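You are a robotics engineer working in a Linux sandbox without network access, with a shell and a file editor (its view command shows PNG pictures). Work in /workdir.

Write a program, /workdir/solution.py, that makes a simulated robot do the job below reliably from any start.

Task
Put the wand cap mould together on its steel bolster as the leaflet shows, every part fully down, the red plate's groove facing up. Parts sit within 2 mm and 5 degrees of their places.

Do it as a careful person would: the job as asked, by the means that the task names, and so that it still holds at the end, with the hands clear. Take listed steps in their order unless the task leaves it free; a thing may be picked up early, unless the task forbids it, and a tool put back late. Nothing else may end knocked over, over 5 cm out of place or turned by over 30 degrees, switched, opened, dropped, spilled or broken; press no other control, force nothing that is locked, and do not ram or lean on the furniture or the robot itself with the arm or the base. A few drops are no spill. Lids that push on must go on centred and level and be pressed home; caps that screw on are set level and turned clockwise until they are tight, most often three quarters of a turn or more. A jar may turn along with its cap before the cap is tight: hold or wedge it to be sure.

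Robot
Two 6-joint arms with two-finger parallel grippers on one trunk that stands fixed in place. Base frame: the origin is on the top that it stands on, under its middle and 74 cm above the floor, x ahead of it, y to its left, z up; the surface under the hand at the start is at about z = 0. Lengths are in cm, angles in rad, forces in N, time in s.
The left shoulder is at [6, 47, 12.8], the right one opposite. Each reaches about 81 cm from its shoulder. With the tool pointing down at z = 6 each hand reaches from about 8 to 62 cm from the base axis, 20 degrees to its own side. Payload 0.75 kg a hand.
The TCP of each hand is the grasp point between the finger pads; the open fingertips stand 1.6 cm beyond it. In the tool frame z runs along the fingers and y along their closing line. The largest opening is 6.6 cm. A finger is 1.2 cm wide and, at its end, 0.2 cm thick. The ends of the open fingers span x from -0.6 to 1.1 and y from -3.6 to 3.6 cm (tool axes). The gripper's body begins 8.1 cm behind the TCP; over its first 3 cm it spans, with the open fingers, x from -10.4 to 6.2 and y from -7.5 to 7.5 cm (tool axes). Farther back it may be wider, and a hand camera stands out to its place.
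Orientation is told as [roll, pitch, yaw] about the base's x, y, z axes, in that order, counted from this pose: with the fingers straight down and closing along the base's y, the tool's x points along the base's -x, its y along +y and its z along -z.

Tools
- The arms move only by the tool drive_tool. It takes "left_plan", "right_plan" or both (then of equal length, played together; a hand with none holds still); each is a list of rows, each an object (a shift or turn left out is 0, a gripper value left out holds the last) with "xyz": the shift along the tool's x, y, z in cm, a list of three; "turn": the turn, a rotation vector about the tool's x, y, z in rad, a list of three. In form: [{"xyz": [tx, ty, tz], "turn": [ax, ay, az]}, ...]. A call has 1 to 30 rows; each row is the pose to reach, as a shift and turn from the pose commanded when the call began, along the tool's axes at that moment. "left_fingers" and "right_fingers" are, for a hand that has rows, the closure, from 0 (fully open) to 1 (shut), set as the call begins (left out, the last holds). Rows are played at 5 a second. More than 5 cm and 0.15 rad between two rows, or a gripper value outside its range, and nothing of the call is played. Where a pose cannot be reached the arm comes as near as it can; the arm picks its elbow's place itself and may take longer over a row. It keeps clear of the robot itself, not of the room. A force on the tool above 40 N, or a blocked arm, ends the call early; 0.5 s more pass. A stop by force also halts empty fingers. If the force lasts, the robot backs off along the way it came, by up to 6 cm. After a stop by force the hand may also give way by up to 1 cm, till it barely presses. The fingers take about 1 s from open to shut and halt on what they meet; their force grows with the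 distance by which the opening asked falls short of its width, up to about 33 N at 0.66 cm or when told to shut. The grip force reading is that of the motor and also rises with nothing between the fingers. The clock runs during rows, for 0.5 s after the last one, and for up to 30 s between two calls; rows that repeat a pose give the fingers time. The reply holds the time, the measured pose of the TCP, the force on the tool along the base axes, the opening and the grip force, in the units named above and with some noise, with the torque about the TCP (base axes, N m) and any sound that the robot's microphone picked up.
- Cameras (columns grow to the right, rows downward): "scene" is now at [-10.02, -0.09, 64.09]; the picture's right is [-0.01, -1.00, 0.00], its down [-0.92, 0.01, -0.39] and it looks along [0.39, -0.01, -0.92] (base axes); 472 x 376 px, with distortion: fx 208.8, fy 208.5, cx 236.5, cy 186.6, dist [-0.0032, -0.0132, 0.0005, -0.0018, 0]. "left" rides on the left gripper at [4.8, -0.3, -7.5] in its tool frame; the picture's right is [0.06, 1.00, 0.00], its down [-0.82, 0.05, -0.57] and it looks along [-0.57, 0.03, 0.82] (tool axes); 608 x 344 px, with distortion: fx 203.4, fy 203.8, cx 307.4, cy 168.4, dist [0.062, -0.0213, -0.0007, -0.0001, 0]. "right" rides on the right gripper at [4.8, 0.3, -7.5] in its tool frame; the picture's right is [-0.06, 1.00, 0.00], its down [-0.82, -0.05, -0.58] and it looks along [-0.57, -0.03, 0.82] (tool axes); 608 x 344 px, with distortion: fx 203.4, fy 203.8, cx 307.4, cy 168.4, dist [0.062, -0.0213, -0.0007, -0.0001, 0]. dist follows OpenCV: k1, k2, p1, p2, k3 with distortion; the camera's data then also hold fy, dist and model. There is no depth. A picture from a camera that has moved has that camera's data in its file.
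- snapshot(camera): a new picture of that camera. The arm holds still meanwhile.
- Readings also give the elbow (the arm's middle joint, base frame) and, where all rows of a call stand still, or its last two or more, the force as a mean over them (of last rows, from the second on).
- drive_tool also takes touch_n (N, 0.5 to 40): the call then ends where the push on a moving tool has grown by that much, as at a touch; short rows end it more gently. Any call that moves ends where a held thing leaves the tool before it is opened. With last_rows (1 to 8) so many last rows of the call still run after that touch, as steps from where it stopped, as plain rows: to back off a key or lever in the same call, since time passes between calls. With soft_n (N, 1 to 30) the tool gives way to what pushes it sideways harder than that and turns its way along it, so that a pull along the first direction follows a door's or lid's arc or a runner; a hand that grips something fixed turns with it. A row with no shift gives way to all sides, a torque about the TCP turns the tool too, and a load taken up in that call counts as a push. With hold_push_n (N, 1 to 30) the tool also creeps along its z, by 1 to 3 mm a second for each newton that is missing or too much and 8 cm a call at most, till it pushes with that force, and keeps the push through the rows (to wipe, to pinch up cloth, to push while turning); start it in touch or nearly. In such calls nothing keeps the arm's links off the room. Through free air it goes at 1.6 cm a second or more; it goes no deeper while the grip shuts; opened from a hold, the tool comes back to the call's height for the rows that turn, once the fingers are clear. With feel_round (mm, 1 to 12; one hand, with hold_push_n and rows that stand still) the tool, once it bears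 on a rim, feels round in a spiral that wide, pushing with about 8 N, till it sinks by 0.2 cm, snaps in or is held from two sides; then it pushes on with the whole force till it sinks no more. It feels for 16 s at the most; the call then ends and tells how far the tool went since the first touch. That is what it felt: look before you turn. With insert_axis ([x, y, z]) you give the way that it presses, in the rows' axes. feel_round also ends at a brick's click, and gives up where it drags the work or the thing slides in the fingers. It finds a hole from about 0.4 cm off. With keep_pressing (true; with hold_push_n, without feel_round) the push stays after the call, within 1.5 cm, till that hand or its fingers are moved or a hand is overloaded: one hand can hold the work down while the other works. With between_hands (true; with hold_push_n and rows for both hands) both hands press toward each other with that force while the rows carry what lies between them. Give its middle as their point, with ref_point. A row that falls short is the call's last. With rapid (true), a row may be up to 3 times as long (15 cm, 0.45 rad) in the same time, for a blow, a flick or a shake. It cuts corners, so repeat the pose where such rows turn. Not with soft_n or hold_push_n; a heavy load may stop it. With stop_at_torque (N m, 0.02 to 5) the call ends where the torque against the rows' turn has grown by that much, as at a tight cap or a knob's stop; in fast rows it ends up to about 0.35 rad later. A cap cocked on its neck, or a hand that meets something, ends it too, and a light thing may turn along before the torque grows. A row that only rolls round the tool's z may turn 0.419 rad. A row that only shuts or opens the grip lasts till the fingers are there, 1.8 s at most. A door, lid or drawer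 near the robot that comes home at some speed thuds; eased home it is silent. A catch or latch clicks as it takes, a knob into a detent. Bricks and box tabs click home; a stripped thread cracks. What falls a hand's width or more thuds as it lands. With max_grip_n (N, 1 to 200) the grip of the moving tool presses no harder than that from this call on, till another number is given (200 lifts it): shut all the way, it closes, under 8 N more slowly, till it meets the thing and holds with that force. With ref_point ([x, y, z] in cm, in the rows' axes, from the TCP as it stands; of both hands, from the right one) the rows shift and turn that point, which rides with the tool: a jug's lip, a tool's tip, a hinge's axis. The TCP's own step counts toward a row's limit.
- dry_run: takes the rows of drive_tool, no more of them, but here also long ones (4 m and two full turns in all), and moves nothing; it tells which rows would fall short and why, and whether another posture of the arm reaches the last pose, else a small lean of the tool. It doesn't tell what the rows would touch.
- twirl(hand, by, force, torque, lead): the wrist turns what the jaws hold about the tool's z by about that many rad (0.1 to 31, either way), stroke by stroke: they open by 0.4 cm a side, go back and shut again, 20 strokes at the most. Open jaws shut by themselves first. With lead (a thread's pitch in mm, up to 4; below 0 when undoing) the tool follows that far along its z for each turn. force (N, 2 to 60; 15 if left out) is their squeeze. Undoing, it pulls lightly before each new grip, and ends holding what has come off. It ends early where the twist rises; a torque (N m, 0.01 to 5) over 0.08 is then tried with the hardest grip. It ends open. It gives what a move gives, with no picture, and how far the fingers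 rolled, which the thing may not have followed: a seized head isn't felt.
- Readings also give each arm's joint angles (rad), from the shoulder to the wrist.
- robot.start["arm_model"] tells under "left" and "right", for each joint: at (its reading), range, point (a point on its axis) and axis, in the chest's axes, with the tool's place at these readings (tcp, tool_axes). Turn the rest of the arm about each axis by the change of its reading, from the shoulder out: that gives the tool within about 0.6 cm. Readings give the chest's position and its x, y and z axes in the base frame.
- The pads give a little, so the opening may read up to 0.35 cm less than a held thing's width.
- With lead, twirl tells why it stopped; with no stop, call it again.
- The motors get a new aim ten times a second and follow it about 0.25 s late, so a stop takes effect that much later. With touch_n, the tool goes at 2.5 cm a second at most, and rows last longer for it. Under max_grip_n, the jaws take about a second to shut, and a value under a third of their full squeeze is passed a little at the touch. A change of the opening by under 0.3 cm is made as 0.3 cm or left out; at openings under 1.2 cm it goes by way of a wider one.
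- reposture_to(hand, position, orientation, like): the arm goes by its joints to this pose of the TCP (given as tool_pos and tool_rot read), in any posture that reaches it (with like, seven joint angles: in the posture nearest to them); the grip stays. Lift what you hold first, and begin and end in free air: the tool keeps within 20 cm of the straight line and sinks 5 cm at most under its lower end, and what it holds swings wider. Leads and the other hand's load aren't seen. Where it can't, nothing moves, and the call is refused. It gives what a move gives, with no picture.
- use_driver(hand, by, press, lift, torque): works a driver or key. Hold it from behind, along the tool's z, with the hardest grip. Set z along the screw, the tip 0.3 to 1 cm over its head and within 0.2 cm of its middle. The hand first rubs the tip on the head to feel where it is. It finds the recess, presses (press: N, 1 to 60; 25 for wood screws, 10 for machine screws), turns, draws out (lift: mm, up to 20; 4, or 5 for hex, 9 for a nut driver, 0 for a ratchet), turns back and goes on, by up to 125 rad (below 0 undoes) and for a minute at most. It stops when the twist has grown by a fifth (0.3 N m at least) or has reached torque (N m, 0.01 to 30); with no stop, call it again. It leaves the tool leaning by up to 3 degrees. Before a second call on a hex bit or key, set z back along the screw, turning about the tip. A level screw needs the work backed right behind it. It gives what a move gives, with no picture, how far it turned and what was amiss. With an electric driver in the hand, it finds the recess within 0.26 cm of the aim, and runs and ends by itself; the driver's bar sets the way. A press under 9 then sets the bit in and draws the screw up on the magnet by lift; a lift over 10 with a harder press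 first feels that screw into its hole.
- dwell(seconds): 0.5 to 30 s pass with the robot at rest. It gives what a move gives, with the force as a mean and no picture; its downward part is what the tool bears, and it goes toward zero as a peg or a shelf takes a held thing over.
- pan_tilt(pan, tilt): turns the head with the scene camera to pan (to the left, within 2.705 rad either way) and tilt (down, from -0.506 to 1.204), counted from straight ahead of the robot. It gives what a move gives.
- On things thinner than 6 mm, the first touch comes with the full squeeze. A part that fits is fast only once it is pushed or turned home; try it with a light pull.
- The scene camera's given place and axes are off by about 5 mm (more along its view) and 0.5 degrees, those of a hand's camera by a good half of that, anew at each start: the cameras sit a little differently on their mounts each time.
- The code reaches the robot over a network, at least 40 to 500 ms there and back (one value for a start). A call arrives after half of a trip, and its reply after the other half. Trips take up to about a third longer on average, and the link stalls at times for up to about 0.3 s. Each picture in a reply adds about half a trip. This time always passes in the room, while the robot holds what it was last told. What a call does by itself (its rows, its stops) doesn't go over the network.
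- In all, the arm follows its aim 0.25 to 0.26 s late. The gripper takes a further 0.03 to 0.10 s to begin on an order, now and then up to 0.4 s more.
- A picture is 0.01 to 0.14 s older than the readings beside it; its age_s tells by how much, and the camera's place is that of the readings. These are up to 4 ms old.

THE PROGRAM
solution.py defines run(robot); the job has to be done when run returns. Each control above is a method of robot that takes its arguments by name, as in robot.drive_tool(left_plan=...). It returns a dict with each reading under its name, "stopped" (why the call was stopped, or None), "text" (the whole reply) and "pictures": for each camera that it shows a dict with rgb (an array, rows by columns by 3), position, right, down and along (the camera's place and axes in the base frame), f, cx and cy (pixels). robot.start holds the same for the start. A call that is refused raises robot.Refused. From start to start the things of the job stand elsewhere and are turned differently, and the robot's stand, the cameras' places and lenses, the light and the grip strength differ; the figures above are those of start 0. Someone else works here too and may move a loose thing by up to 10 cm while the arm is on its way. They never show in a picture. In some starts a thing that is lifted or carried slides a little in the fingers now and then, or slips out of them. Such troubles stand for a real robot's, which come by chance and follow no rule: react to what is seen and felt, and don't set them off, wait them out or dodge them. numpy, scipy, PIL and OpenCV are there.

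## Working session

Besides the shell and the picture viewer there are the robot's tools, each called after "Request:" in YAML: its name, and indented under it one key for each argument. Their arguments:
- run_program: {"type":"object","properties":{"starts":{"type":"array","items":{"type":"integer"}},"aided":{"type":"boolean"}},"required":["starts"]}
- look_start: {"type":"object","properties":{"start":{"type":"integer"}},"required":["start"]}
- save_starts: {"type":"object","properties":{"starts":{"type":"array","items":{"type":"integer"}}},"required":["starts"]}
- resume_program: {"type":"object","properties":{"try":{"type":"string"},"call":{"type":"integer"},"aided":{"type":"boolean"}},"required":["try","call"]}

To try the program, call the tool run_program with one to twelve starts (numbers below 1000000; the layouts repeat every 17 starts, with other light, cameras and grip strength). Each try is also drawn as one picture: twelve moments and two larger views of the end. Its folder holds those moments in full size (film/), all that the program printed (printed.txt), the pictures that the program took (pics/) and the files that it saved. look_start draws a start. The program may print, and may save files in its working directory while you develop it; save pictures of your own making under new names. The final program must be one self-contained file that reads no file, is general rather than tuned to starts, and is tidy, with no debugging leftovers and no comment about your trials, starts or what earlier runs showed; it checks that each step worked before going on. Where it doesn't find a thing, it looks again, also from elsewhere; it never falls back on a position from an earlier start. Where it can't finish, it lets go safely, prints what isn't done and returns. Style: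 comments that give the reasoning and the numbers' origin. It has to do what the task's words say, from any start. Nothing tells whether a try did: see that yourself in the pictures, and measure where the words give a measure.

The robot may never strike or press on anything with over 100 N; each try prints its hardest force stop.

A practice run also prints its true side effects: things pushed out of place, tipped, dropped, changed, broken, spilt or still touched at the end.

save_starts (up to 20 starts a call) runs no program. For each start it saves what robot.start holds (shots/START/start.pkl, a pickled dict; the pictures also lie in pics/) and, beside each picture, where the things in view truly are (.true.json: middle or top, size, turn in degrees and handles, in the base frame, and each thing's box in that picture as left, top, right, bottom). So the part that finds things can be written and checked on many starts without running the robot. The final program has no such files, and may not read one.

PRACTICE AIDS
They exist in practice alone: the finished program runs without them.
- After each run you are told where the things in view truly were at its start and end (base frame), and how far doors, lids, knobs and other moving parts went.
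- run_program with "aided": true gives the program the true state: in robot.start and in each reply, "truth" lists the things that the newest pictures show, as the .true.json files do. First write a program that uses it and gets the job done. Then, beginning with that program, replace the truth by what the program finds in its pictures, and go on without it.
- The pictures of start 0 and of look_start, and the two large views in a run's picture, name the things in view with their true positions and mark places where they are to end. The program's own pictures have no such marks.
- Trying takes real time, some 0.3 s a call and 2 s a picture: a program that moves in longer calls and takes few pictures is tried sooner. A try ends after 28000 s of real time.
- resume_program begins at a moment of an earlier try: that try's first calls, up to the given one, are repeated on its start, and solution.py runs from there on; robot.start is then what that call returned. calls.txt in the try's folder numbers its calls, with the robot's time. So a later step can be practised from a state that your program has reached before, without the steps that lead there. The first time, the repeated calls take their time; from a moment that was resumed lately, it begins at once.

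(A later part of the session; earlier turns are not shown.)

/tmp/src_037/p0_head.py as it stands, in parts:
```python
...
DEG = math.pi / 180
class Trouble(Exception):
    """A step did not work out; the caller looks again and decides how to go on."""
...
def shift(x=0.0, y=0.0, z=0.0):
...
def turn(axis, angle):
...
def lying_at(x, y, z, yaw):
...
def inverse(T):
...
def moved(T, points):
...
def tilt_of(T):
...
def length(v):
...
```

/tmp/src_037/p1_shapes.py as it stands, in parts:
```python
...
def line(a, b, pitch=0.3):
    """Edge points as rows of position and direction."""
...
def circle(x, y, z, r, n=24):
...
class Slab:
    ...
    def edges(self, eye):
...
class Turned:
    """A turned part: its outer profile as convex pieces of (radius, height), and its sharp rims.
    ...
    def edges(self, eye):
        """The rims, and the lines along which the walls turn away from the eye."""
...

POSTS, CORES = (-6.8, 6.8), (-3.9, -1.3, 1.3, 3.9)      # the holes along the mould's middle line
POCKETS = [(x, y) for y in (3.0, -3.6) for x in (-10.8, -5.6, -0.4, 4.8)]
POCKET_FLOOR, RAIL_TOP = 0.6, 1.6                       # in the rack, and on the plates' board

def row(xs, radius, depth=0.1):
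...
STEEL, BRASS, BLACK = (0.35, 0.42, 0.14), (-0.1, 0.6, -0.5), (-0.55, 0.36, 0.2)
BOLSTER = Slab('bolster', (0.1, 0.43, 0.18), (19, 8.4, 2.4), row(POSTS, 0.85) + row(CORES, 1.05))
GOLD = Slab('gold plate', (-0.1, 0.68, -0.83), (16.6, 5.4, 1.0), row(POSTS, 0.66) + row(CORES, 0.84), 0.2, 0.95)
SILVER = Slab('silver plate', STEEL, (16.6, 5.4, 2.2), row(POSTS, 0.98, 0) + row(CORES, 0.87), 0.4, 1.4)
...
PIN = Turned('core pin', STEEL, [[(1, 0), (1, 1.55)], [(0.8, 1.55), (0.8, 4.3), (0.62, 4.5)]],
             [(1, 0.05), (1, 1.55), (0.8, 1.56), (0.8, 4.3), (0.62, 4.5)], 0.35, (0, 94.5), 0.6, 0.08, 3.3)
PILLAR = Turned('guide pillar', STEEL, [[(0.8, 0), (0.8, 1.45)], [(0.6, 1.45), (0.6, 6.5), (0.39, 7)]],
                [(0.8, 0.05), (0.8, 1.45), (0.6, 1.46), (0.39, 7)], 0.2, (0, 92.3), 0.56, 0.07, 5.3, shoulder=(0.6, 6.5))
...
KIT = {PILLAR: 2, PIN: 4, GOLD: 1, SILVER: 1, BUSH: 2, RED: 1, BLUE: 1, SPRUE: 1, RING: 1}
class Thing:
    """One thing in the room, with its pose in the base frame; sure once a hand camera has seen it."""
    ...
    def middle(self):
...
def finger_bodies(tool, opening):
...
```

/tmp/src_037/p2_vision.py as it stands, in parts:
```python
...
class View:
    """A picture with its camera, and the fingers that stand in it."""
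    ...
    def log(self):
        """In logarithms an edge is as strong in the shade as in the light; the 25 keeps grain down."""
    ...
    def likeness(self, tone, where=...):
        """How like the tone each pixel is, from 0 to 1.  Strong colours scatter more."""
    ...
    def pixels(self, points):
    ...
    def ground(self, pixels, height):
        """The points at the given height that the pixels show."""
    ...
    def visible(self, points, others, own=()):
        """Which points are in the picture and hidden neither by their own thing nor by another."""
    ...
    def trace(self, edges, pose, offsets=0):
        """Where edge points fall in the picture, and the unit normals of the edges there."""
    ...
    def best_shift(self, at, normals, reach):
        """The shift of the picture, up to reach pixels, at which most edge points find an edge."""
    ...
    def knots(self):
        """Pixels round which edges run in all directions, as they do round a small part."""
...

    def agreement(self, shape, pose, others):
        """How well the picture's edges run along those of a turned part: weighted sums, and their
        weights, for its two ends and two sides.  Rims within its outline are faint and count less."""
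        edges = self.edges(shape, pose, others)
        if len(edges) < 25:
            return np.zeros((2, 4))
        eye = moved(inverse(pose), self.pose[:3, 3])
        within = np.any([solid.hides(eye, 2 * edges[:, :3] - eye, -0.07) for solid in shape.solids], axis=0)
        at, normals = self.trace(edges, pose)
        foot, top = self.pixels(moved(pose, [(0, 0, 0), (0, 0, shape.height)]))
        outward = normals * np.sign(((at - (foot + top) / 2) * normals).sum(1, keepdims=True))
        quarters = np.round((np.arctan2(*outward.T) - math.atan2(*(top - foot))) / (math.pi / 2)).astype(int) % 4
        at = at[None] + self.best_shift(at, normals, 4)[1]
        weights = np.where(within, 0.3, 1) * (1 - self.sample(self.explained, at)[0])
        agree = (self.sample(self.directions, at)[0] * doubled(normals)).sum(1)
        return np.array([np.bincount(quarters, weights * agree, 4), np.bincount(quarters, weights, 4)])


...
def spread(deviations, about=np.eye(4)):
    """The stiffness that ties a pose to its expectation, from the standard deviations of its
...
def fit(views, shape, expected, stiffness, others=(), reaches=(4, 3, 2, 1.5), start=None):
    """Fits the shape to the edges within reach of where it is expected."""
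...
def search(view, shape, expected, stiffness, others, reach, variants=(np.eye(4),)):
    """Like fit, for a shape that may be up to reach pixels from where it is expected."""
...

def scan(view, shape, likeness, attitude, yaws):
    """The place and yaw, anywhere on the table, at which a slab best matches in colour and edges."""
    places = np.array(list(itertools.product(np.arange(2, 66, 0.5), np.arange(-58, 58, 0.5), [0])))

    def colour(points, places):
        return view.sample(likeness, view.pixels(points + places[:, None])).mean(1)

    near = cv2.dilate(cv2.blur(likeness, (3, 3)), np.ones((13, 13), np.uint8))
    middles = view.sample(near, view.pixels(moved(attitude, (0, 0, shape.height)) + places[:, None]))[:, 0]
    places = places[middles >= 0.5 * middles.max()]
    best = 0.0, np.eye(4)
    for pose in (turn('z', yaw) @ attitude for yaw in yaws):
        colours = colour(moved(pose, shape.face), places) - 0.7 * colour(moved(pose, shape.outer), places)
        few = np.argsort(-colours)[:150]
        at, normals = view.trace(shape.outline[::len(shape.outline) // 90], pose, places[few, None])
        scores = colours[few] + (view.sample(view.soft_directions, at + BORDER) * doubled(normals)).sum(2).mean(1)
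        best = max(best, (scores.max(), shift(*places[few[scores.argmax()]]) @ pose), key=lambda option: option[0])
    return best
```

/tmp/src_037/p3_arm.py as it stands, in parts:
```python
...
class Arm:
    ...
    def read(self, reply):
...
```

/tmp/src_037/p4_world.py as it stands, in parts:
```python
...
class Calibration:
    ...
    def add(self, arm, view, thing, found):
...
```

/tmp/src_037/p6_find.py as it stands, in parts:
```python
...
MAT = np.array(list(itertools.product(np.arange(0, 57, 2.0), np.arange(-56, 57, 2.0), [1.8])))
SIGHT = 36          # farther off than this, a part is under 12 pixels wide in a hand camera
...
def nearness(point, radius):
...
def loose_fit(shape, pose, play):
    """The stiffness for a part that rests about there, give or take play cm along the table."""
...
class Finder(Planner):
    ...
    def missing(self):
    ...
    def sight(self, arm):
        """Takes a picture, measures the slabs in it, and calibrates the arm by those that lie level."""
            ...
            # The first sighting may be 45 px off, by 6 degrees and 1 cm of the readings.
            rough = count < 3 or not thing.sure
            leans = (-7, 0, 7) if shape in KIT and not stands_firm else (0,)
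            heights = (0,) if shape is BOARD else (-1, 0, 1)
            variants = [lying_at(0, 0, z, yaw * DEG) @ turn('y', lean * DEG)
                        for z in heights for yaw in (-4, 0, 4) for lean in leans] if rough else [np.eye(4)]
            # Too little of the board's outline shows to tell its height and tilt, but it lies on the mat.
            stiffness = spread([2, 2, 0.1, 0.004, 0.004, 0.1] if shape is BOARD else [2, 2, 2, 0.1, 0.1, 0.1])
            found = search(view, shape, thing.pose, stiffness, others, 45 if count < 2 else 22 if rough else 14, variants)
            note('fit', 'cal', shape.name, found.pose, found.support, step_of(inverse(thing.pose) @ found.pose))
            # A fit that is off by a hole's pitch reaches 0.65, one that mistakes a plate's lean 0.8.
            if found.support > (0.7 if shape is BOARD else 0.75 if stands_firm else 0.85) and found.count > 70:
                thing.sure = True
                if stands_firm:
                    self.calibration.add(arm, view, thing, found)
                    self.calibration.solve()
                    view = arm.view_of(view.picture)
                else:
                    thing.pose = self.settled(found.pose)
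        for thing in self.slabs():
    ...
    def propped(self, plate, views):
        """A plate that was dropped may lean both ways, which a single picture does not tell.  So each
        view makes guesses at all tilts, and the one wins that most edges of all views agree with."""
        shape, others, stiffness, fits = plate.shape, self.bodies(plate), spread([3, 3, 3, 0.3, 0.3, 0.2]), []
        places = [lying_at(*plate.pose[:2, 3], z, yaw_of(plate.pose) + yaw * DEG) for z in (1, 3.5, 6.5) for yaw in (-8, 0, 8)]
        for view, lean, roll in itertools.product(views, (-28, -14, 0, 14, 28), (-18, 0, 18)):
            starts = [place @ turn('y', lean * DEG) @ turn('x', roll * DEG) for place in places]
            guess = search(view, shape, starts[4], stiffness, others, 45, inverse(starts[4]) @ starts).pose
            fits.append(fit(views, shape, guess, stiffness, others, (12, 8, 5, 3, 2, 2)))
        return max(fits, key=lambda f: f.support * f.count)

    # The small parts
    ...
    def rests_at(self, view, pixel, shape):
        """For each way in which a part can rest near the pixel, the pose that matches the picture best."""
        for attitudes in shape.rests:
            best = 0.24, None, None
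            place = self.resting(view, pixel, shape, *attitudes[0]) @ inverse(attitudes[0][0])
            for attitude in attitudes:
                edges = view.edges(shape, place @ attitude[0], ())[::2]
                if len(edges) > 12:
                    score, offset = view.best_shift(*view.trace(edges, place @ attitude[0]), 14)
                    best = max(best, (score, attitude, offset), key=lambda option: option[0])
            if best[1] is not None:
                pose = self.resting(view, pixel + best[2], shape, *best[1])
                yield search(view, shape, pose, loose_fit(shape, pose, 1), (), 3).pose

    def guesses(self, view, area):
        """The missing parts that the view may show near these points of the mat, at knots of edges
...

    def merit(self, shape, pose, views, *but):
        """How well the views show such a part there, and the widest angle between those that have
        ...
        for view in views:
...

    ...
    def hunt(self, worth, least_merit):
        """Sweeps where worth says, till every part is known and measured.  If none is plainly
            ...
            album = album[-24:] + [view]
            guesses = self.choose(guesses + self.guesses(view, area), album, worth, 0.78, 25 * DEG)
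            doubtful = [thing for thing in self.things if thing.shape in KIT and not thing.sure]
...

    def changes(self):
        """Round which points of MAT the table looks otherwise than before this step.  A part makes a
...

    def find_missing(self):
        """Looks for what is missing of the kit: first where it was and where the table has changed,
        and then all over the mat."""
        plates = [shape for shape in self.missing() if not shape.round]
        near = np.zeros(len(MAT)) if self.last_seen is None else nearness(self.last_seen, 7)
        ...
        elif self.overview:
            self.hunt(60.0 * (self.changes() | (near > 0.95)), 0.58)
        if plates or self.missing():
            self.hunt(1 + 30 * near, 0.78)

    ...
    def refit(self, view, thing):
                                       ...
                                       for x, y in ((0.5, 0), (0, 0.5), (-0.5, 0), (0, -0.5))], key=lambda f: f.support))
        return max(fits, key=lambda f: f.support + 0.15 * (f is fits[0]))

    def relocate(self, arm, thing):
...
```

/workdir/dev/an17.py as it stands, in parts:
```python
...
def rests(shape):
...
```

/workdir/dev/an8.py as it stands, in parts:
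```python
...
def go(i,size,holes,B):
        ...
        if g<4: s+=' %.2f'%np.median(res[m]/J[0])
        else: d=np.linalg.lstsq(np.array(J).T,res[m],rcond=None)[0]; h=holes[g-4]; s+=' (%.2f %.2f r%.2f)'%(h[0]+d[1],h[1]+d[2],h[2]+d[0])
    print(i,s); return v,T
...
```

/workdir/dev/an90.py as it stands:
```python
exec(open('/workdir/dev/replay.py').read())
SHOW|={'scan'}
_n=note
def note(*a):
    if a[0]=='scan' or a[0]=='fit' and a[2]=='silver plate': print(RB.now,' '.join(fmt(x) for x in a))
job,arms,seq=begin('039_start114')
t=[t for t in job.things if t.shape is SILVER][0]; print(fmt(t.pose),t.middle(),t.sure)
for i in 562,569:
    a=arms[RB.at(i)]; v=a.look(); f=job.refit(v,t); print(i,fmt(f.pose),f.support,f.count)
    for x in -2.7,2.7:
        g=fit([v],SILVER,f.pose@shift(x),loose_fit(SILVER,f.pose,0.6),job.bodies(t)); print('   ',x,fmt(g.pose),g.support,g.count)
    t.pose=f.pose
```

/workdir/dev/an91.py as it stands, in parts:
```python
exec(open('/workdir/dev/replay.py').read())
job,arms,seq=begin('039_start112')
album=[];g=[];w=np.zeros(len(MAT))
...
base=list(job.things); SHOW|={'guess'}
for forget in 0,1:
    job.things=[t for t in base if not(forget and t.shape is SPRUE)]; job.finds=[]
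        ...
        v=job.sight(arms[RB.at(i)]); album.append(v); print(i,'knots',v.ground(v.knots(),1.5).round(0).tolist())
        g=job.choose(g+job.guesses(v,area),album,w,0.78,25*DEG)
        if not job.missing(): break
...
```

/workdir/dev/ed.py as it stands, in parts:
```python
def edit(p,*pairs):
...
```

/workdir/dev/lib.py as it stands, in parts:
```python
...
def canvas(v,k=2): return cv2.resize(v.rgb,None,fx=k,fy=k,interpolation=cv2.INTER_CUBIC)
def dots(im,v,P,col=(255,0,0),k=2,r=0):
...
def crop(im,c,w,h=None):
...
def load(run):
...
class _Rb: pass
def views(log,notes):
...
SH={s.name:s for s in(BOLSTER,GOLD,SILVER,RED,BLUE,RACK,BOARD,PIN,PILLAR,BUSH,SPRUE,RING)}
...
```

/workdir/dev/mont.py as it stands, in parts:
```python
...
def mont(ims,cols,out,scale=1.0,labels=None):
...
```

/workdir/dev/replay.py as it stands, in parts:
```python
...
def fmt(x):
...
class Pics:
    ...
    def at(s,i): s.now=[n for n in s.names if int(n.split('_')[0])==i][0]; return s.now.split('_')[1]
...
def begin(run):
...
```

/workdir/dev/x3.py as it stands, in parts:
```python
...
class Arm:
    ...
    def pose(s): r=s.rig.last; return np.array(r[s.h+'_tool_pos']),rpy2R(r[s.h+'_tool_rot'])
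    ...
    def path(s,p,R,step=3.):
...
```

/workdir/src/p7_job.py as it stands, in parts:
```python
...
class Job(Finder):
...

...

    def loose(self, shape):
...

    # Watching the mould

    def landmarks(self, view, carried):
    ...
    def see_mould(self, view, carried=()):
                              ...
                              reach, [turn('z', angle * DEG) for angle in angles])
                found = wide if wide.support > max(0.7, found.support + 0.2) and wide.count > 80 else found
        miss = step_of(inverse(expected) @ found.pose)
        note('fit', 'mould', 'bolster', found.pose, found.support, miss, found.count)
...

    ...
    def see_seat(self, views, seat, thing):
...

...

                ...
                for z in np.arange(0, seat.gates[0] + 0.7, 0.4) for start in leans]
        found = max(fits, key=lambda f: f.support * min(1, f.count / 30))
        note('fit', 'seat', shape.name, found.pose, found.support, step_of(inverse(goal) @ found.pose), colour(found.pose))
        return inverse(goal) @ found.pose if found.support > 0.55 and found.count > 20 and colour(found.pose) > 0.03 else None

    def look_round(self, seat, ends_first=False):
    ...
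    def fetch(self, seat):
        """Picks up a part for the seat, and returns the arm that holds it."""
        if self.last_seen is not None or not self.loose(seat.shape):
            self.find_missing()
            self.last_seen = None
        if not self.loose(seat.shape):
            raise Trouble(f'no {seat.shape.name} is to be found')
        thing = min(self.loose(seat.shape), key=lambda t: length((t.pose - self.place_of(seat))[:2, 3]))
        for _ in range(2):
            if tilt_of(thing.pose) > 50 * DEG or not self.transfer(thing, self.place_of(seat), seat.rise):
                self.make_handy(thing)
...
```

```bash
cd /workdir; python - <<'E'
exec(open('/workdir/dev/ed.py').read())
edit('src/p1_shapes.py',
 ("POSTS, CORES = (-6.8, 6.8), (-3.9, -1.3, 1.3, 3.9)      # the holes along the mould's middle line\n",
  "POSTS, CORES = (-6.8, 6.8), (-3.9, -1.3, 1.3, 3.9)      # the holes along the mould's middle line\nPITCH = 2.65                                            # about, from one of them to the next\n"))
edit('src/p2_vision.py',
 ("def scan(view, shape, likeness",
  '''def best_pitch(views, shape, found, stiffness, others, margin=0.03):
    """A row of holes also matches one hole farther on, and only the slab's ends tell the two apart.
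    So those poses compete with the one that was found, which they have to beat by the margin."""
    rivals = [fit(views, shape, found.pose @ shift(x), stiffness, others) for x in (-PITCH, PITCH)]
    return max([found] + [rival for rival in rivals if rival.count > 0.8 * found.count], key=lambda f: f.support + margin * (f is found))


def scan(view, shape, likeness'''))
edit('src/p6_find.py',
 ("""            found = search(view, shape, thing.pose, stiffness, others, 45 if count < 2 else 22 if rough else 14, variants)
""","""            found = search(view, shape, thing.pose, stiffness, others, 45 if count < 2 else 22 if rough else 14, variants)
            if rough and shape in (BOLSTER, GOLD, SILVER):
                found = best_pitch([view], shape, found, stiffness, others)
"""),
 ("            # A fit that is off by a hole's pitch reaches 0.65, one that mistakes a plate's lean 0.8.\n",
  "            # A fit that mistakes a plate's lean still reaches 0.8.\n"),
 ("""        return max(fits, key=lambda f: f.support * f.count)
""","""        return best_pitch(views, shape, max(fits, key=lambda f: f.support * f.count), stiffness, others)
"""),
 ("""        \"\"\"For each way in which a part can rest near the pixel, the pose that matches the picture best.\"\"\"
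        for attitudes in shape.rests:
            best = 0.24, None, None
""","""        \"\"\"For each way in which a part can rest near the pixel, the pose that matches the picture best.
        Of a lying part the pixel may show an end, so that is looked for farther round.\"\"\"
        for attitudes in shape.rests:
            best, reach = (0.24, None, None), round(14 + 10 * math.sin(tilt_of(attitudes[0][0])))
"""),
 ("view.best_shift(*view.trace(edges, place @ attitude[0]), 14)","view.best_shift(*view.trace(edges, place @ attitude[0]), reach)"),
 ("""        return max(fits, key=lambda f: f.support + 0.15 * (f is fits[0]))
""","""        found = max(fits, key=lambda f: f.support + 0.15 * (f is fits[0]))
        return found if shape.round else best_pitch([view], shape, found, stiffness, others)
"""),
 ("""    def find_missing(self):
        \"\"\"Looks for what is missing of the kit: first where it was and where the table has changed,
        and then all over the mat.\"\"\"
""","""    def find_missing(self, loose=()):
        \"\"\"Looks for what is missing of the kit: first where it was and where the table has changed,
        and then all over the mat.  The loose parts near a change are looked for anew too, since a
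        falling part may have knocked them.\"\"\"
"""),
 ("""            self.hunt(60.0 * (self.changes() | (near > 0.95)), 0.58)
""","""            changed = self.changes()
            for thing in loose:
                if changed[nearness(thing.middle(), 2) > 0.6].any():
                    self.things.remove(thing)
            self.hunt(60.0 * (changed | (near > 0.95)), 0.58)
"""))
edit('src/p7_job.py',
 ("""                found = wide if wide.support > max(0.7, found.support + 0.2) and wide.count > 80 else found
""","""                if wide.support > max(0.7, found.support + 0.2) and wide.count > 80:
                    found = best_pitch([view], stack, wide, spread([0.5, 0.5, 0.1, 0.005, 0.005, 0.02]), others)
"""),
 ("""        found = max(fits, key=lambda f: f.support * min(1, f.count / 30))
""","""        found = max(fits, key=lambda f: f.support * min(1, f.count / 30))
        if shape is SILVER and len(views) > 1:      # its wide holes also go over the pins one hole farther on
            found = best_pitch(views, shape, found, stiffness, others, 0.06)
"""),
 ("""        if self.last_seen is not None or not self.loose(seat.shape):
            self.find_missing()
            self.last_seen = None
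        if not self.loose(seat.shape):
            raise Trouble(f'no {seat.shape.name} is to be found')
""","""        if self.last_seen is not None or not self.loose(seat.shape):
            self.find_missing(self.small_parts())
            self.last_seen = None
        if not self.loose(seat.shape):
            for thing in self.small_parts():        # it may have been taken for one of them, or lie behind one
                self.things.remove(thing)
            raise Trouble(f'no {seat.shape.name} is to be found')
"""),
 ("""    # Watching the mould
""","""    def small_parts(self):
        return [thing for shape in KIT if shape.round for thing in self.loose(shape)]

    # Watching the mould
"""))
E
OMP_NUM_THREADS=1 python dev/an90.py | tail -9; sed -i 's/; print(i,.knots.,v.ground(v.knots(),1.5).round(0).tolist())//; s/for forget in 0,1/for forget in 1,/' dev/an91.py;  OMP_NUM_THREADS=1 python dev/an91.py 2>&1 | cut -c1-220 | awk '$NF>=0 && ($(NF-1)>0.72 || $0 !~ /guess/)' | tail -70
```

```text
012_scene scan board 1.09 @[34.  25.5  0. ]t0 y-90
043_left fit cal silver plate @[22.52 14.91  1.11]t6 y-171 0.89 [-1.72 -1.34  0.31  0.77  6.13  1.37]
@[22.52 14.91  1.11]t6 y-171 [22.398 14.91   2.206] True
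562 @[22.12 14.49  0.9 ]t6 y-172 0.8280543 221
    -2.7 @[24.73 14.85  1.18]t6 y-172 0.5870913 242
    2.7 @[19.51 14.22  0.69]t7 y-172 0.66609704 187
569 @[22.1  14.53  0.84]t6 y-172 0.7617703 212
    -2.7 @[24.72 14.91  1.11]t6 y-172 0.58110005 223
    2.7 @[19.52 14.19  0.56]t6 y-172 0.64545566 184
rack [ 33.5 -25.4   0.7]
bolster [32.7  3.6  1.2]
red plate [34.9 44.2  1.8]
gold plate [34.9 35.7  2.1]
blue plate [34.9 27.3  2.3]
silver plate [34.8 18.8  2.7]
board [34.9 31.2  0.4]
core pin [25.5  4.7  2.2]
core pin [ 24.8 -26.    2.3]
guide pillar [ 36.8 -14.6   4.1]
locating ring [ 29.5 -18.9   2. ]
guide pillar [ 36.7 -19.8   4.1]
guide bush [ 36.6 -25.    1.7]
core pin [41.2 -5.3  2.2]
guide bush [12.9 -7.6  1.1]
forget 1 ['core pin', 'sprue bush']
394_right guess sprue bush @[ 13.02 -23.69   1.14]t90 y-92 0.88 0.00
394_right guess sprue bush @[ 13.03 -23.69   1.14]t90 y88 0.87 0.00
394_right guess core pin @[ 12.41 -25.69   1.14]t94 y-39 0.75 0.00
397_right guess sprue bush @[ 13.41 -22.01  -0.02]t0 y-2 0.76 0.31
397_right guess sprue bush @[ 13.42 -22.01  -0.02]t0 y-1 0.75 0.31
397_right guess sprue bush @[ 13.02 -23.69   1.14]t90 y-92 0.83 0.33
397_right guess sprue bush @[ 13.03 -23.69   1.14]t90 y88 0.83 0.33
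400_right guess sprue bush @[ 13.35 -22.02  -0.03]t0 y1 0.78 0.31
400_right guess sprue bush @[ 13.41 -22.01  -0.02]t0 y-2 0.78 0.31
400_right guess sprue bush @[ 13.42 -22.01  -0.02]t0 y-1 0.77 0.31
400_right guess sprue bush @[ 13.34 -21.97   2.72]t180 y179 0.73 0.35
400_right guess sprue bush @[ 13.02 -23.69   1.14]t90 y-92 0.81 0.33
400_right guess sprue bush @[ 13.03 -23.69   1.14]t90 y88 0.81 0.33
404_right guess sprue bush @[ 13.41 -22.01  -0.02]t0 y-2 0.76 0.31
404_right guess sprue bush @[ 13.35 -22.02  -0.03]t0 y1 0.76 0.31
404_right guess sprue bush @[ 13.42 -22.01  -0.02]t0 y-1 0.73 0.31
404_right guess sprue bush @[ 13.03 -23.69   1.14]t90 y88 0.75 0.33
404_right guess sprue bush @[ 13.02 -23.69   1.14]t90 y-92 0.75 0.33
409_right guess sprue bush @[ 13.23 -21.96  -0.03]t0 y-2 0.76 0.42
409_right guess sprue bush @[ 13.03 -23.69   1.14]t90 y88 0.77 0.48
409_right guess sprue bush @[ 13.02 -23.69   1.14]t90 y-92 0.77 0.48
409_right guess sprue bush @[ 13.09 -23.77   1.08]t90 y88 0.77 0.48
[]
```

```bash
cd /workdir; cat > dev/an93.py <<'E'
exec(open('/workdir/dev/replay.py').read())
job,arms,seq=begin('039_start112')
V=[job.sight(arms[RB.at(i)]) for i in (394,397,400,404,409,589)]
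best=[]
for att,foot in PIN.rests[1]:
    p=shift(11.2,-23.9,0)@att; f=fit(V,PIN,p,loose_fit(PIN,p,0.5),(),(6,4,3,2)); best.append((job.merit(PIN,f.pose,V)[0],f.support,f.pose))
best.sort(key=lambda b:-b[0])
for b in best[:3]: print('%.2f %.2f'%b[:2],fmt(b[2]),[round(job.merit(PIN,b[2],[v])[0],2) for v in V])
P=best[0][2]; ims=[]
for v in V:
    im=canvas(v,5); dots(im,v,moved(P,v.edges(PIN,P,())[:,:3]),(255,0,0),5,1)
    kn=v.knots(); c=v.pixels(np.array([12,-23.3,1.]))
    for k in kn: cv2.circle(im,(int(k[0]*5),int(k[1]*5)),6,(255,255,0),1)
    for k in kn:
        if length(k-c)<40:
            print('  knot',k,[(fmt(p),round(job.merit(PIN,p,[v])[0],2)) for p in job.rests_at(v,k,PIN) if tilt_of(p)>1])
    e=v.edges(PIN,P,())[::2]; print('true score',v.best_shift(*v.trace(e,P),3))
    ims.append(crop(im,c*5,420))
mont(ims,3,'a')
E
OMP_NUM_THREADS=1 python dev/an93.py
```

```text
0.88 0.42 @[  9.53 -22.14   1.25]t95 y135 [np.float64(0.75), np.float64(0.81), np.float64(0.83), np.float64(0.81), np.float64(0.79), np.float64(0.85)]
0.87 0.43 @[  9.51 -22.16   1.24]t95 y136 [np.float64(0.75), np.float64(0.81), np.float64(0.81), np.float64(0.81), np.float64(0.8), np.float64(0.82)]
0.69 0.48 @[ 12.8  -25.08   1.1 ]t94 y-37 [np.float64(0.86), np.float64(0.39), np.float64(0.72), np.float64(0.58), np.float64(0.74), np.float64(0.63)]
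  knot [317  47] [('@[ 10.35 -21.81   1.11]t94 y152', np.float64(0.54))]
  knot [302  65] [('@[ 10.35 -21.81   1.11]t94 y152', np.float64(0.54))]
  knot [280  67] [('@[ 12.41 -25.66   1.14]t94 y-39', np.float64(0.78))]
  knot [316  83] []
true score (np.float32(0.19824882), array([0, 0]))
  knot [321 128] [('@[ 11.77 -25.36   1.15]t95 y-109', np.float64(0.57))]
  knot [307 139] []
  knot [287 141] []
  knot [320 160] [('@[ 10.8  -21.3    1.12]t95 y112', np.float64(0.51))]
true score (np.float32(0.1684391), array([0, 1]))
  knot [289 124] []
  knot [305 137] [('@[ 11.45 -25.27   1.12]t95 y-125', np.float64(0.32))]
  knot [323 139] []
  knot [299 160] [('@[ 14.34 -21.86   1.13]t94 y11', np.float64(0.38))]
true score (np.float32(0.18284157), array([-1,  0]))
  knot [322 114] []
  knot [284 123] [('@[ 11.69 -25.39   1.16]t94 y-114', np.float64(0.44))]
  knot [309 132] []
  knot [310 149] []
true score (np.float32(0.18743393), array([0, 0]))
  knot [298 116] []
  knot [284 120] [('@[ 12.42 -25.38   1.1 ]t95 y-99', np.float64(0.6))]
  knot [296 154] [('@[ 10.79 -21.37   1.08]t95 y111', np.float64(0.57))]
true score (np.float32(0.2145434), array([-1,  1]))
  knot [296 137] [('@[ 10.75 -21.41   1.09]t95 y111', np.float64(0.51))]
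  knot [325 149] [('@[ 12.81 -25.67   1.07]t95 y-97', np.float64(0.37))]
  knot [300 157] [('@[ 10.77 -21.42   1.08]t95 y110', np.float64(0.51))]
  knot [318 172] []
true score (np.float32(0.23612796), array([ 0, -2]))
```

View /workdir/view/a.png

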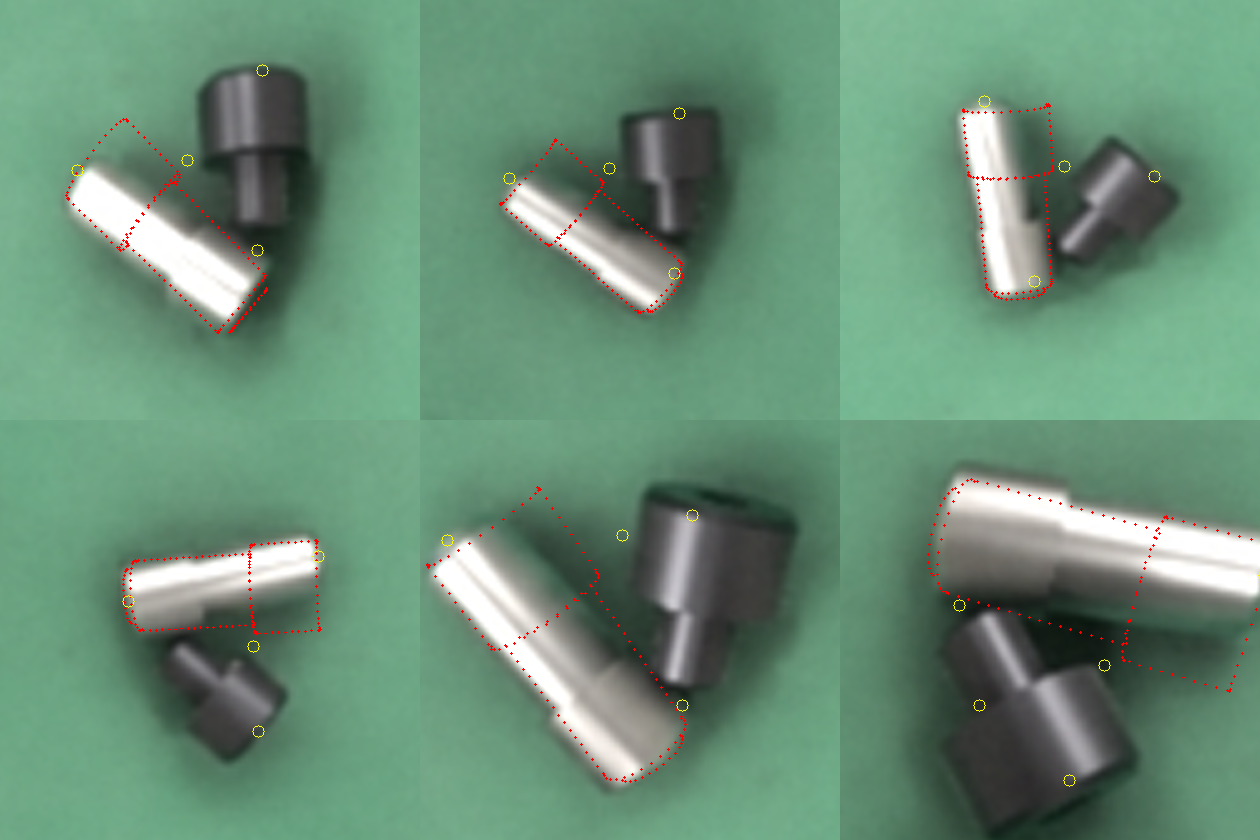

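```bash
cd /workdir; cat dev/an62.py | head -40; cat dev/aid.py | head -40; cat dev/an77.py | tail -12
```

```text
# features of all guesses in all logged hunts
exec(open('/workdir/dev/lib.py').read())
exec(open('/workdir/dev/aid.py').read().split('def aided_survey')[0])
def episodes(log,notes,V):
    eps=[];cur=None;first=True
    for n in notes:
        if n[1]=='look':
            v=V[n[0]]
            if abs(v.tool[2,3]-17)<1.0 and abs(tilt_of(v.tool)/DEG-158)<2 and v.opening>6:
                if cur is None: cur=[]; eps.append((first,cur))
                cur.append(n[0])
        elif n[1] in('plan','trouble'):
            cur=None; first=first and n[1]!='plan'
    return [(f,e) for f,e in eps if len(e)>=2]
def world(log,notes,V,ep):
    rb=_Rb(); rb.start=log[0][2]; F=Finder(rb); T={}
    for i in ep:
        for t in log[i][2].get('truth') or (): T[(t['name'],tuple(np.round(t['centre'])))]=t
    T=list(T.values()); cal={}
    for n in notes:
        if n[0]<=ep[-1] and n[1]=='fit' and n[2]=='cal' and n[5]>0.75: cal[n[3]]=n[4]
    B=[t for t in truth_of(log,ep[0]) if t['name']=='mould bolster'][0]; D=np.r_[cal['bolster'][:2,3]-B['centre'][:2],0]
    for t in T:
        sh=SHAPES.get(t['name'])
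        if sh and not sh.round:
            P=shift(*D)@true_poses(t)[0]
            if sh.name in cal and length((cal[sh.name]-P)[:3,3])<1: P=cal[sh.name]
            F.things.append(Thing(sh,P))
    lf=[n for n in notes if n[1]=='scan' and n[2]=='leaflet']
    F.screens=[(LEAFLET_STAND,lf[-1][4]@inverse(LEAFLET_LEAN))]
    return F,T,D
if __name__=='__main__':
  for run in sys.argv[1:]:
    log,notes=load(run); V=views(log,notes); out=[]; later=0
    for first,ep in episodes(log,notes,V):
        later+=not first
        if later>3: break
        if first and not run.startswith('023'): continue
        ep=ep[:24]; F,T,D=world(log,notes,V,ep); A=[V[i] for i in ep]
        if first: want=[s for s in KIT if s.round]
SHAPES={'mould bolster':BOLSTER,'gold stripper plate':GOLD,'silver cavity plate':SILVER,'red runner plate':RED,'blue top plate':BLUE,'core pin':PIN,'guide pillar':PILLAR,'guide bush':BUSH,'sprue bush':SPRUE,'locating ring':RING,'plate board':BOARD,'core rack':RACK}
def true_poses(t):
    sh=SHAPES[t['name']]; c=np.array(t['centre']); tl=t['tilt']*DEG
    if t['tilt']==0: return [lying_at(c[0],c[1],t['foot_top_z'][0],t['yaw']*DEG)]
    if not sh.round: return [lying_at(*c,t['yaw']*DEG)@turn('y',s*tl)@shift(z=-sh.height/2) for s in(-1,1)]
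    return [lying_at(*c,a*DEG)@turn('y',tl)@shift(z=-sh.height/2) for a in range(0,360,10)]
def aided_survey(self):
    for arm in self.arms: arm.anchor(); self.drive(arm,self.rest(arm))
    r=self.robot.snapshot(camera='scene'); note('scene'); seen={}
    def merge(tr):
        for t in tr or (): seen.setdefault((t['name'],tuple(t['centre'])),dict(t))
    merge(r['truth']); merge(self.robot.start['truth'])
    def build():
        for k,t in seen.items():
            if t['name'] in SHAPES and 'thing' not in t:
                t['thing']=Thing(SHAPES[t['name']],true_poses(t)[0]); self.things.append(t['thing'])
    self.screens=[(block((-21,21),(-1,1),(0,26)),lying_at(42,2,0,-88*DEG))][:0]
    build(); self.bolster=[t for t in self.things if t.shape is BOLSTER][0]; B0=self.bolster.pose
    lf=[t for t in seen.values() if t['name']=='mould leaflet'] or [{'centre':[48,0],'yaw':-90}]
    self.screens=[(Solid([(x,y,z) for x in(-21,21) for y,z in((-9.6,0),(9.6,0),(9.6,26.5),(2,26.5))]),lying_at(*lf[0]['centre'][:2],0,lf[0]['yaw']*DEG))]
    for arm in self.arms[::-1]: self.calibrate(arm)
    note('sweep')
    for v in self.sweep(np.ones(len(MAT)),0.0,8): pass
    for k,a,r in _rec.log: merge(r.get('truth'))
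    build(); D=self.bolster.pose@inverse(B0); note('gauge',D)
    for k,t in seen.items():
        if t['name']=='mould leaflet': self.screens=[(Solid([(x,y,z) for x in(-21,21) for y,z in((-9.6,0),(9.6,0),(9.6,26.5),(2,26.5))]),lying_at(*t['centre'][:2],0,t['yaw']*DEG))]
        if 'thing' in t and t['thing'] not in self.calibration.marks: t['thing'].pose=D@t['thing'].pose
    for k,t in seen.items():
        if 'thing' in t and t['tilt']:
            th=t['thing']; p=D[:3,:3]@t['centre']+D[:3,3]; arm=self.arms[int(p[1]>3)]
            self.travel(arm,next(self.vantages(arm,p,16 if th.shape.round else 22,25*DEG))); v=arm.look()
            f=max((fit([v],th.shape,D@P,spread([.2,.2,.15,.05,.05,.05]),[]) for P in true_poses(t)),key=lambda f:f.support); th.pose=f.pose; note('fit','tilted',th.shape.name,f.pose,f.support)
Job.survey=aided_survey
            for t in log[k][2].get('truth') or ():
                if t['name'] in SHAPES and not SHAPES[t['name']].round: last[t['name']]=t
            k+=1
        v=V[n[0]]; sh=SH[n[3]]; th=Thing(sh,n[4]@inverse(motion(n[6])))
        T=[t for t in v.truth or () if t['name']==sh.name and length(np.array(t['centre'])-th.middle())<2]
        if not T: continue
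        t=min(T,key=lambda t:length(np.array(t['centre'])-th.middle())); D=(Thing(sh,n[4]).middle()-t['centre'])*(1,1,0)
        F.things=[Thing(SHAPES[nm],shift(*D)@true_poses(u)[0]) for nm,u in last.items()]+[th]
        f=F.refit(v,th); n_+=1
        e0=abs(tilt_of(n[4])/DEG-t.get('tilt',0)); e1=abs(tilt_of(f.pose)/DEG-t.get('tilt',0))
        if max(e0,e1)>10 or length(f.pose[:3,3]-n[4][:3,3])>0.3: print(run,n[0],sh.name,'true',t.get('tilt',0),'old %.0f %.2f new %.0f %.2f moved %.2f'%(tilt_of(n[4])/DEG,n[5],tilt_of(f.pose)/DEG,f.support,length(Thing(sh,f.pose).middle()-Thing(sh,n[4]).middle())),flush=True)
print(n_,'looks',time.time()-t0)
```

```bash
cd /workdir; cat > dev/an94.py <<'E'
exec(open('/workdir/dev/replay.py').read())
cases=[]
for d in sorted(glob.glob('/workdir/runs/0[1-3]*')):
    if not os.path.exists(d+'/log.pkl') or d.split('/')[-1]<'016': continue
    try: log,notes=load(d)
    except Exception: continue
    pre=[n for n in notes if n[1]=='fit' and n[2]=='pre' and n[3] in('core pin','guide pillar') and 80<tilt_of(n[4])/DEG<110 and n[4][2,3]<1.6]
    if not pre: continue
    V=views(log,notes)
    for n in pre:
        sh=SH[n[3]]; shut=[m for m in notes if m[1]=='shut' and n[0]<m[0]<n[0]+22]
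        if not shut or abs(shut[0][3]+0.1-sh.width)>0.3: continue
        mid=Thing(sh,n[4]).middle()
        far=[i for i in V if i<n[0]-3 and V[i].opening>6 and 17<length(V[i].pose[:3,3]-mid)<SIGHT and V[i].visible(mid[None],()).all() and any(t['name']==sh.name and length(np.array(t['centre'])-mid)<1.2 and t.get('tilt',0)>80 for t in V[i].truth or ())][-5:]
        def slim(v): return dict(picture=v.picture,pose=v.pose,tool=v.tool,opening=v.opening)
        cases.append((d.split('/')[-1],n[0],n[3],n[4],slim(V[n[0]]),[slim(V[i]) for i in far]))
print(len(cases)); pickle.dump(cases,open('/tmp/lying.pkl','wb'))
E
time OMP_NUM_THREADS=1 python dev/an94.py
```

```text
66
real	0m48.083s
user	0m34.030s
sys	0m6.776s
```

```bash
cd /workdir; cat > dev/band.py <<'E'
MODE='A'
_te=Turned.edges
def tedges(self,eye,up):
    base=_te(self,eye)
    if MODE=='A' or self not in(PIN,PILLAR) or abs(up[2])>0.3: return base
    nr=len(self.rims); rim=self.shoulder[:,:2]; sh=self.shoulder[((eye[:2]-rim)*rim).sum(1)<0]
    away=math.hypot(eye[0],eye[1]); found=[]
    if away<1.5: return base
    top=math.atan2(up[1],up[0]); off=(math.atan2(eye[1],eye[0])-top+math.pi)%(2*math.pi)-math.pi
    A=[top+(off+side*HOR)/2 for side in(-1,1)]
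    for r,z0,z1 in self.walls:
        for a in A: found.append(line((r*math.cos(a),r*math.sin(a),z0),(r*math.cos(a),r*math.sin(a),z1),0.15*length(eye)/away))
    if MODE=='C': return np.vstack([base]+found)
    rims=np.vstack([self.rims,sh])
    if MODE=='D':
        ang=(np.arctan2(rims[:,1],rims[:,0])-(top+off/2)+math.pi)%(2*math.pi)-math.pi
        rims=rims[np.abs(ang)<HOR/2+0.15]
    return np.vstack([rims]+found)
HOR=math.pi/2
def vedges(self,shape,pose,others):
    found=[]
    for part,place,own in shape.parts:
        eye=moved(inverse(pose@place),self.pose[:3,3])
        edges=tedges(part,eye,(pose@place)[2,:3]) if isinstance(part,Turned) else part.edges(eye)
        edges=np.c_[moved(place,edges[:,:3]),edges[:,3:]@place[:3,:3].T]
        own=[(solid,pose@where) for solid,where in own]
        found.append(edges[self.visible(moved(pose,edges[:,:3]),others,own)])
    return np.vstack(found)
View.edges=vedges
E
cat > dev/an95.py <<'E'
exec(open('/workdir/dev/replay.py').read()); exec(open('/workdir/dev/band.py').read())
C=pickle.load(open('/tmp/lying.pkl','rb'))
def mk(s): return View(s['picture'],s['pose'],finger_bodies(s['tool'],s['opening']))
res={}
for MODE,HOR in ('A',1.57),('B',1.57),('B',1.75),('C',1.65),('D',1.65):
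    R=[]
    for run,i,name,P,near,far in C:
        sh=SH[name]; mid=Thing(sh,P).middle(); flip=shift(*mid)@turn('z',math.pi)@shift(*-mid)@P; v=mk(near)
        a,b=(max((fit([v],sh,p,loose_fit(sh,p,0.6),start=shift(x,y)@p) for x,y in((0,0),(.3,0),(0,.3),(-.3,0),(0,-.3))),key=lambda f:f.support) for p in(P,flip))
        sc=[]
        for s in far:
            w=mk(s); e=w.edges(sh,a.pose,())[::2]; e2=w.edges(sh,b.pose,())[::2]
            if len(e)>12 and len(e2)>12: sc.append((w.best_shift(*w.trace(e,a.pose),4)[0],w.best_shift(*w.trace(e2,b.pose),4)[0]))
        R.append((a.support,b.support,length(Thing(sh,a.pose).middle()-mid),*(np.mean(sc,0) if sc else (np.nan,np.nan))))
    R=np.array(R); q=lambda x:np.nanpercentile(x,[0,10,50,90]).round(2)
    print(MODE,HOR,'support',q(R[:,0]),'margin',q(R[:,0]-R[:,1]),'moved',q(R[:,2]),'far score',q(R[:,3]),'far margin',q(R[:,3]-R[:,4]),flush=True)
E
time OMP_NUM_THREADS=1 python dev/an95.py
```

```text
A 1.57 support [0.47 0.56 0.71 0.83] margin [-0.07  0.13  0.29  0.39] moved [0.   0.01 0.03 0.28] far score [0.08 0.12 0.29 0.37] far margin [-0.08 -0.05  0.1   0.14]
B 1.57 support [0.41 0.43 0.61 0.7 ] margin [-0.11  0.07  0.19  0.3 ] moved [0.   0.01 0.04 0.2 ] far score [0.1  0.14 0.34 0.39] far margin [-0.13 -0.03  0.13  0.17]
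B 1.75 support [0.38 0.46 0.62 0.7 ] margin [-0.09  0.09  0.21  0.29] moved [0.   0.01 0.03 0.18] far score [0.11 0.14 0.34 0.39] far margin [-0.09 -0.03  0.12  0.17]
C 1.65 support [0.35 0.46 0.6  0.69] margin [-0.06  0.06  0.21  0.3 ] moved [0.   0.01 0.03 0.23] far score [0.17 0.25 0.41 0.47] far margin [-0.06 -0.05  0.13  0.17]
D 1.65 support [0.43 0.48 0.62 0.75] margin [-0.06  0.06  0.16  0.27] moved [0.01 0.03 0.11 0.23] far score [0.13 0.25 0.33 0.39] far margin [-0.03  0.01  0.12  0.16]
real	1m19.144s
user	1m16.788s
sys	0m1.341s
```

```bash
cd /workdir; python - <<'E'
exec(open('/workdir/dev/ed.py').read())
edit('src/p2_vision.py',
 ("    def agreement(self, shape, pose, others):",
  '''    def streaks(self, tone):
        """The two ends of each small patch of this tone."""
        labels, sizes = cv2.connectedComponentsWithStats((self.likeness(tone) > 0.15).astype(np.uint8))[1:3]
        for label in np.flatnonzero((sizes[:, 4] > 60) & (sizes[:, 4] < 3000)):
            pixels = np.argwhere(labels == label)[:, ::-1]
            middle, axis = pixels.mean(0), np.linalg.eigh(np.cov(pixels.T))[1][:, 1]
            yield middle + np.outer(np.percentile((pixels - middle) @ axis, (1, 99)), axis)

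    def agreement(self, shape, pose, others):'''))
edit('src/p6_find.py',
 ("    def merit(self, shape, pose, views, *but):",
  '''    def lying_guesses(self, view, area):
        """A polished pin or pillar that lies on the mat mirrors it in its flanks, so that hardly an
        edge shows.  But its back is a bright streak of its own length."""
        found = []
        for ends in view.streaks(STEEL):
            ends = view.ground(ends, 1.4)
            middle, way = ends.mean(0), ends[1] - ends[0]
            if length(middle - view.pose[:3, 3]) < SIGHT and np.linalg.norm(area - middle, axis=1).min() < 4:
                for shape, about in itertools.product((PIN, PILLAR), (0, math.pi)):
                    if shape in self.missing() and abs(length(way) - shape.height) < 0.8:
                        pose = lying_at(*middle[:2], 0, math.atan2(way[1], way[0]) + about) @ shape.rests[1][0][0]
                        found.append((shape, fit([view], shape, pose, loose_fit(shape, pose, 0.1), (), (2, 1.5)).pose))
        return found

    def merit(self, shape, pose, views, *but):'''),
 ("guesses + self.guesses(view, area), album","guesses + self.guesses(view, area) + self.lying_guesses(view, area), album"))
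E
cat > dev/an96.py <<'E'
exec(open('/workdir/dev/replay.py').read())
C=pickle.load(open('/tmp/lying.pkl','rb'))
def mk(s): return View(s['picture'],s['pose'],finger_bodies(s['tool'],s['opening']))
rb=_Rb(); rb.start=pickle.load(open('/workdir/shots/112/start.pkl','rb')); F=Finder(rb); R=[]; seen=set(); T=[0,0]
for run,i,name,P,near,far in C:
    sh=SH[name]; mid=Thing(sh,P).middle(); F.missing=lambda:[sh]; key=(run,tuple(mid.round(0)))
    if key in seen or not far: continue
    seen.add(key); row=[]
    for s in far:
        w=mk(s); area=MAT[nearness(mid,3)>0.5]; out=[]
        for k,f in enumerate((F.guesses,F.lying_guesses)):
            t=time.process_time(); G=f(w,area); T[k]+=time.process_time()-t
            out.append(any(length((Thing(sh,p).middle()-mid)[:2])<0.6 and p[:3,2]@P[:3,2]>0.96 for _,p in G))
        row.append(out)
    R+=row; print(run,i,name,mid.round(0),''.join('-ksB'[a+2*b] for a,b in row))
R=np.array(R); print(len(R),R.mean(0),R.any(1).mean(),T)
E
time OMP_NUM_THREADS=1 python dev/an96.py; sed -i 's/g+job.guesses(v,area)/g+job.guesses(v,area)+job.lying_guesses(v,area)/' dev/an91.py;  OMP_NUM_THREADS=1 python dev/an91.py 2>&1 | cut -c1-220 | awk '($(NF-1)>0.72 || $0 !~ /guess/)' | tail -n +16 | grep -v "guess sprue"
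```

```text
019_start45 228 core pin [ 46. -34.   1.] BBBBB
019_start50 383 core pin [ 27. -46.   1.] BBBB
022_start62 239 core pin [ 46. -34.   1.] BBBBB
022_start66 880 core pin [ 17. -37.   1.] BBBB-
022_start66 888 core pin [ 17. -38.   1.] BBB-B
022_start67 324 core pin [ 27. -46.   1.] BBB
023_start79 224 core pin [ 45. -34.   1.] BBBBB
025_start82 347 core pin [18.  3.  1.] sss
025_start84 344 core pin [ 27. -46.   1.] BBBBB
025_start84 457 core pin [ 22. -10.   1.] s-sss
025_start84 462 core pin [ 23. -10.   1.] s-sss
025_start84 502 core pin [ 21. -10.   1.] -----
025_start84 627 core pin [17. -1.  1.] sssss
025_start87 287 core pin [ 14. -19.   1.] sBBss
025_start87 460 core pin [ 47. -22.   1.] BBBB
025_start87 497 core pin [ 45. -38.   1.] BB
037_start96 255 core pin [ 46. -34.   1.] BBBBB
76 [0.632 0.882] 0.881578947368421 [18.587753180999997, 3.1207920590000096]
forget 1 ['core pin', 'sprue bush']
394_right guess core pin @[  8.97 -22.72   1.12]t95 y150 0.85 0.00
394_right guess core pin @[ 12.74 -25.24   1.1 ]t95 y-33 0.82 0.00
394_right guess core pin @[ 12.41 -25.69   1.14]t94 y-39 0.75 0.00
397_right guess core pin @[  8.97 -22.72   1.12]t95 y150 0.88 0.32
397_right guess core pin @[  9.11 -22.64   1.13]t95 y146 0.87 0.32
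397_right guess core pin @[ 12.74 -25.24   1.1 ]t95 y-33 0.74 0.33
400_right guess core pin @[  9.09 -22.53   1.11]t95 y144 0.92 0.32
400_right guess core pin @[  8.97 -22.72   1.12]t95 y150 0.90 0.32
400_right guess core pin @[  9.11 -22.64   1.13]t95 y146 0.90 0.32
400_right guess core pin @[ 12.74 -25.24   1.1 ]t95 y-33 0.77 0.33
404_right guess core pin @[  9.02 -22.72   1.13]t95 y148 0.90 0.32
404_right guess core pin @[  9.09 -22.53   1.11]t95 y144 0.90 0.32
404_right guess core pin @[  8.97 -22.72   1.12]t95 y150 0.89 0.32
404_right guess core pin @[  9.11 -22.64   1.13]t95 y146 0.89 0.32
404_right guess core pin @[ 12.74 -25.24   1.1 ]t95 y-33 0.77 0.33
404_right guess core pin @[ 12.65 -25.31   1.13]t94 y-37 0.76 0.33
409_right guess core pin @[  9.09 -22.53   1.11]t95 y144 0.90 0.46
[('core pin', array([ 10.9, -23.9,   0.9]), 95)]
real	0m24.272s
user	0m23.196s
sys	0m0.811s
```

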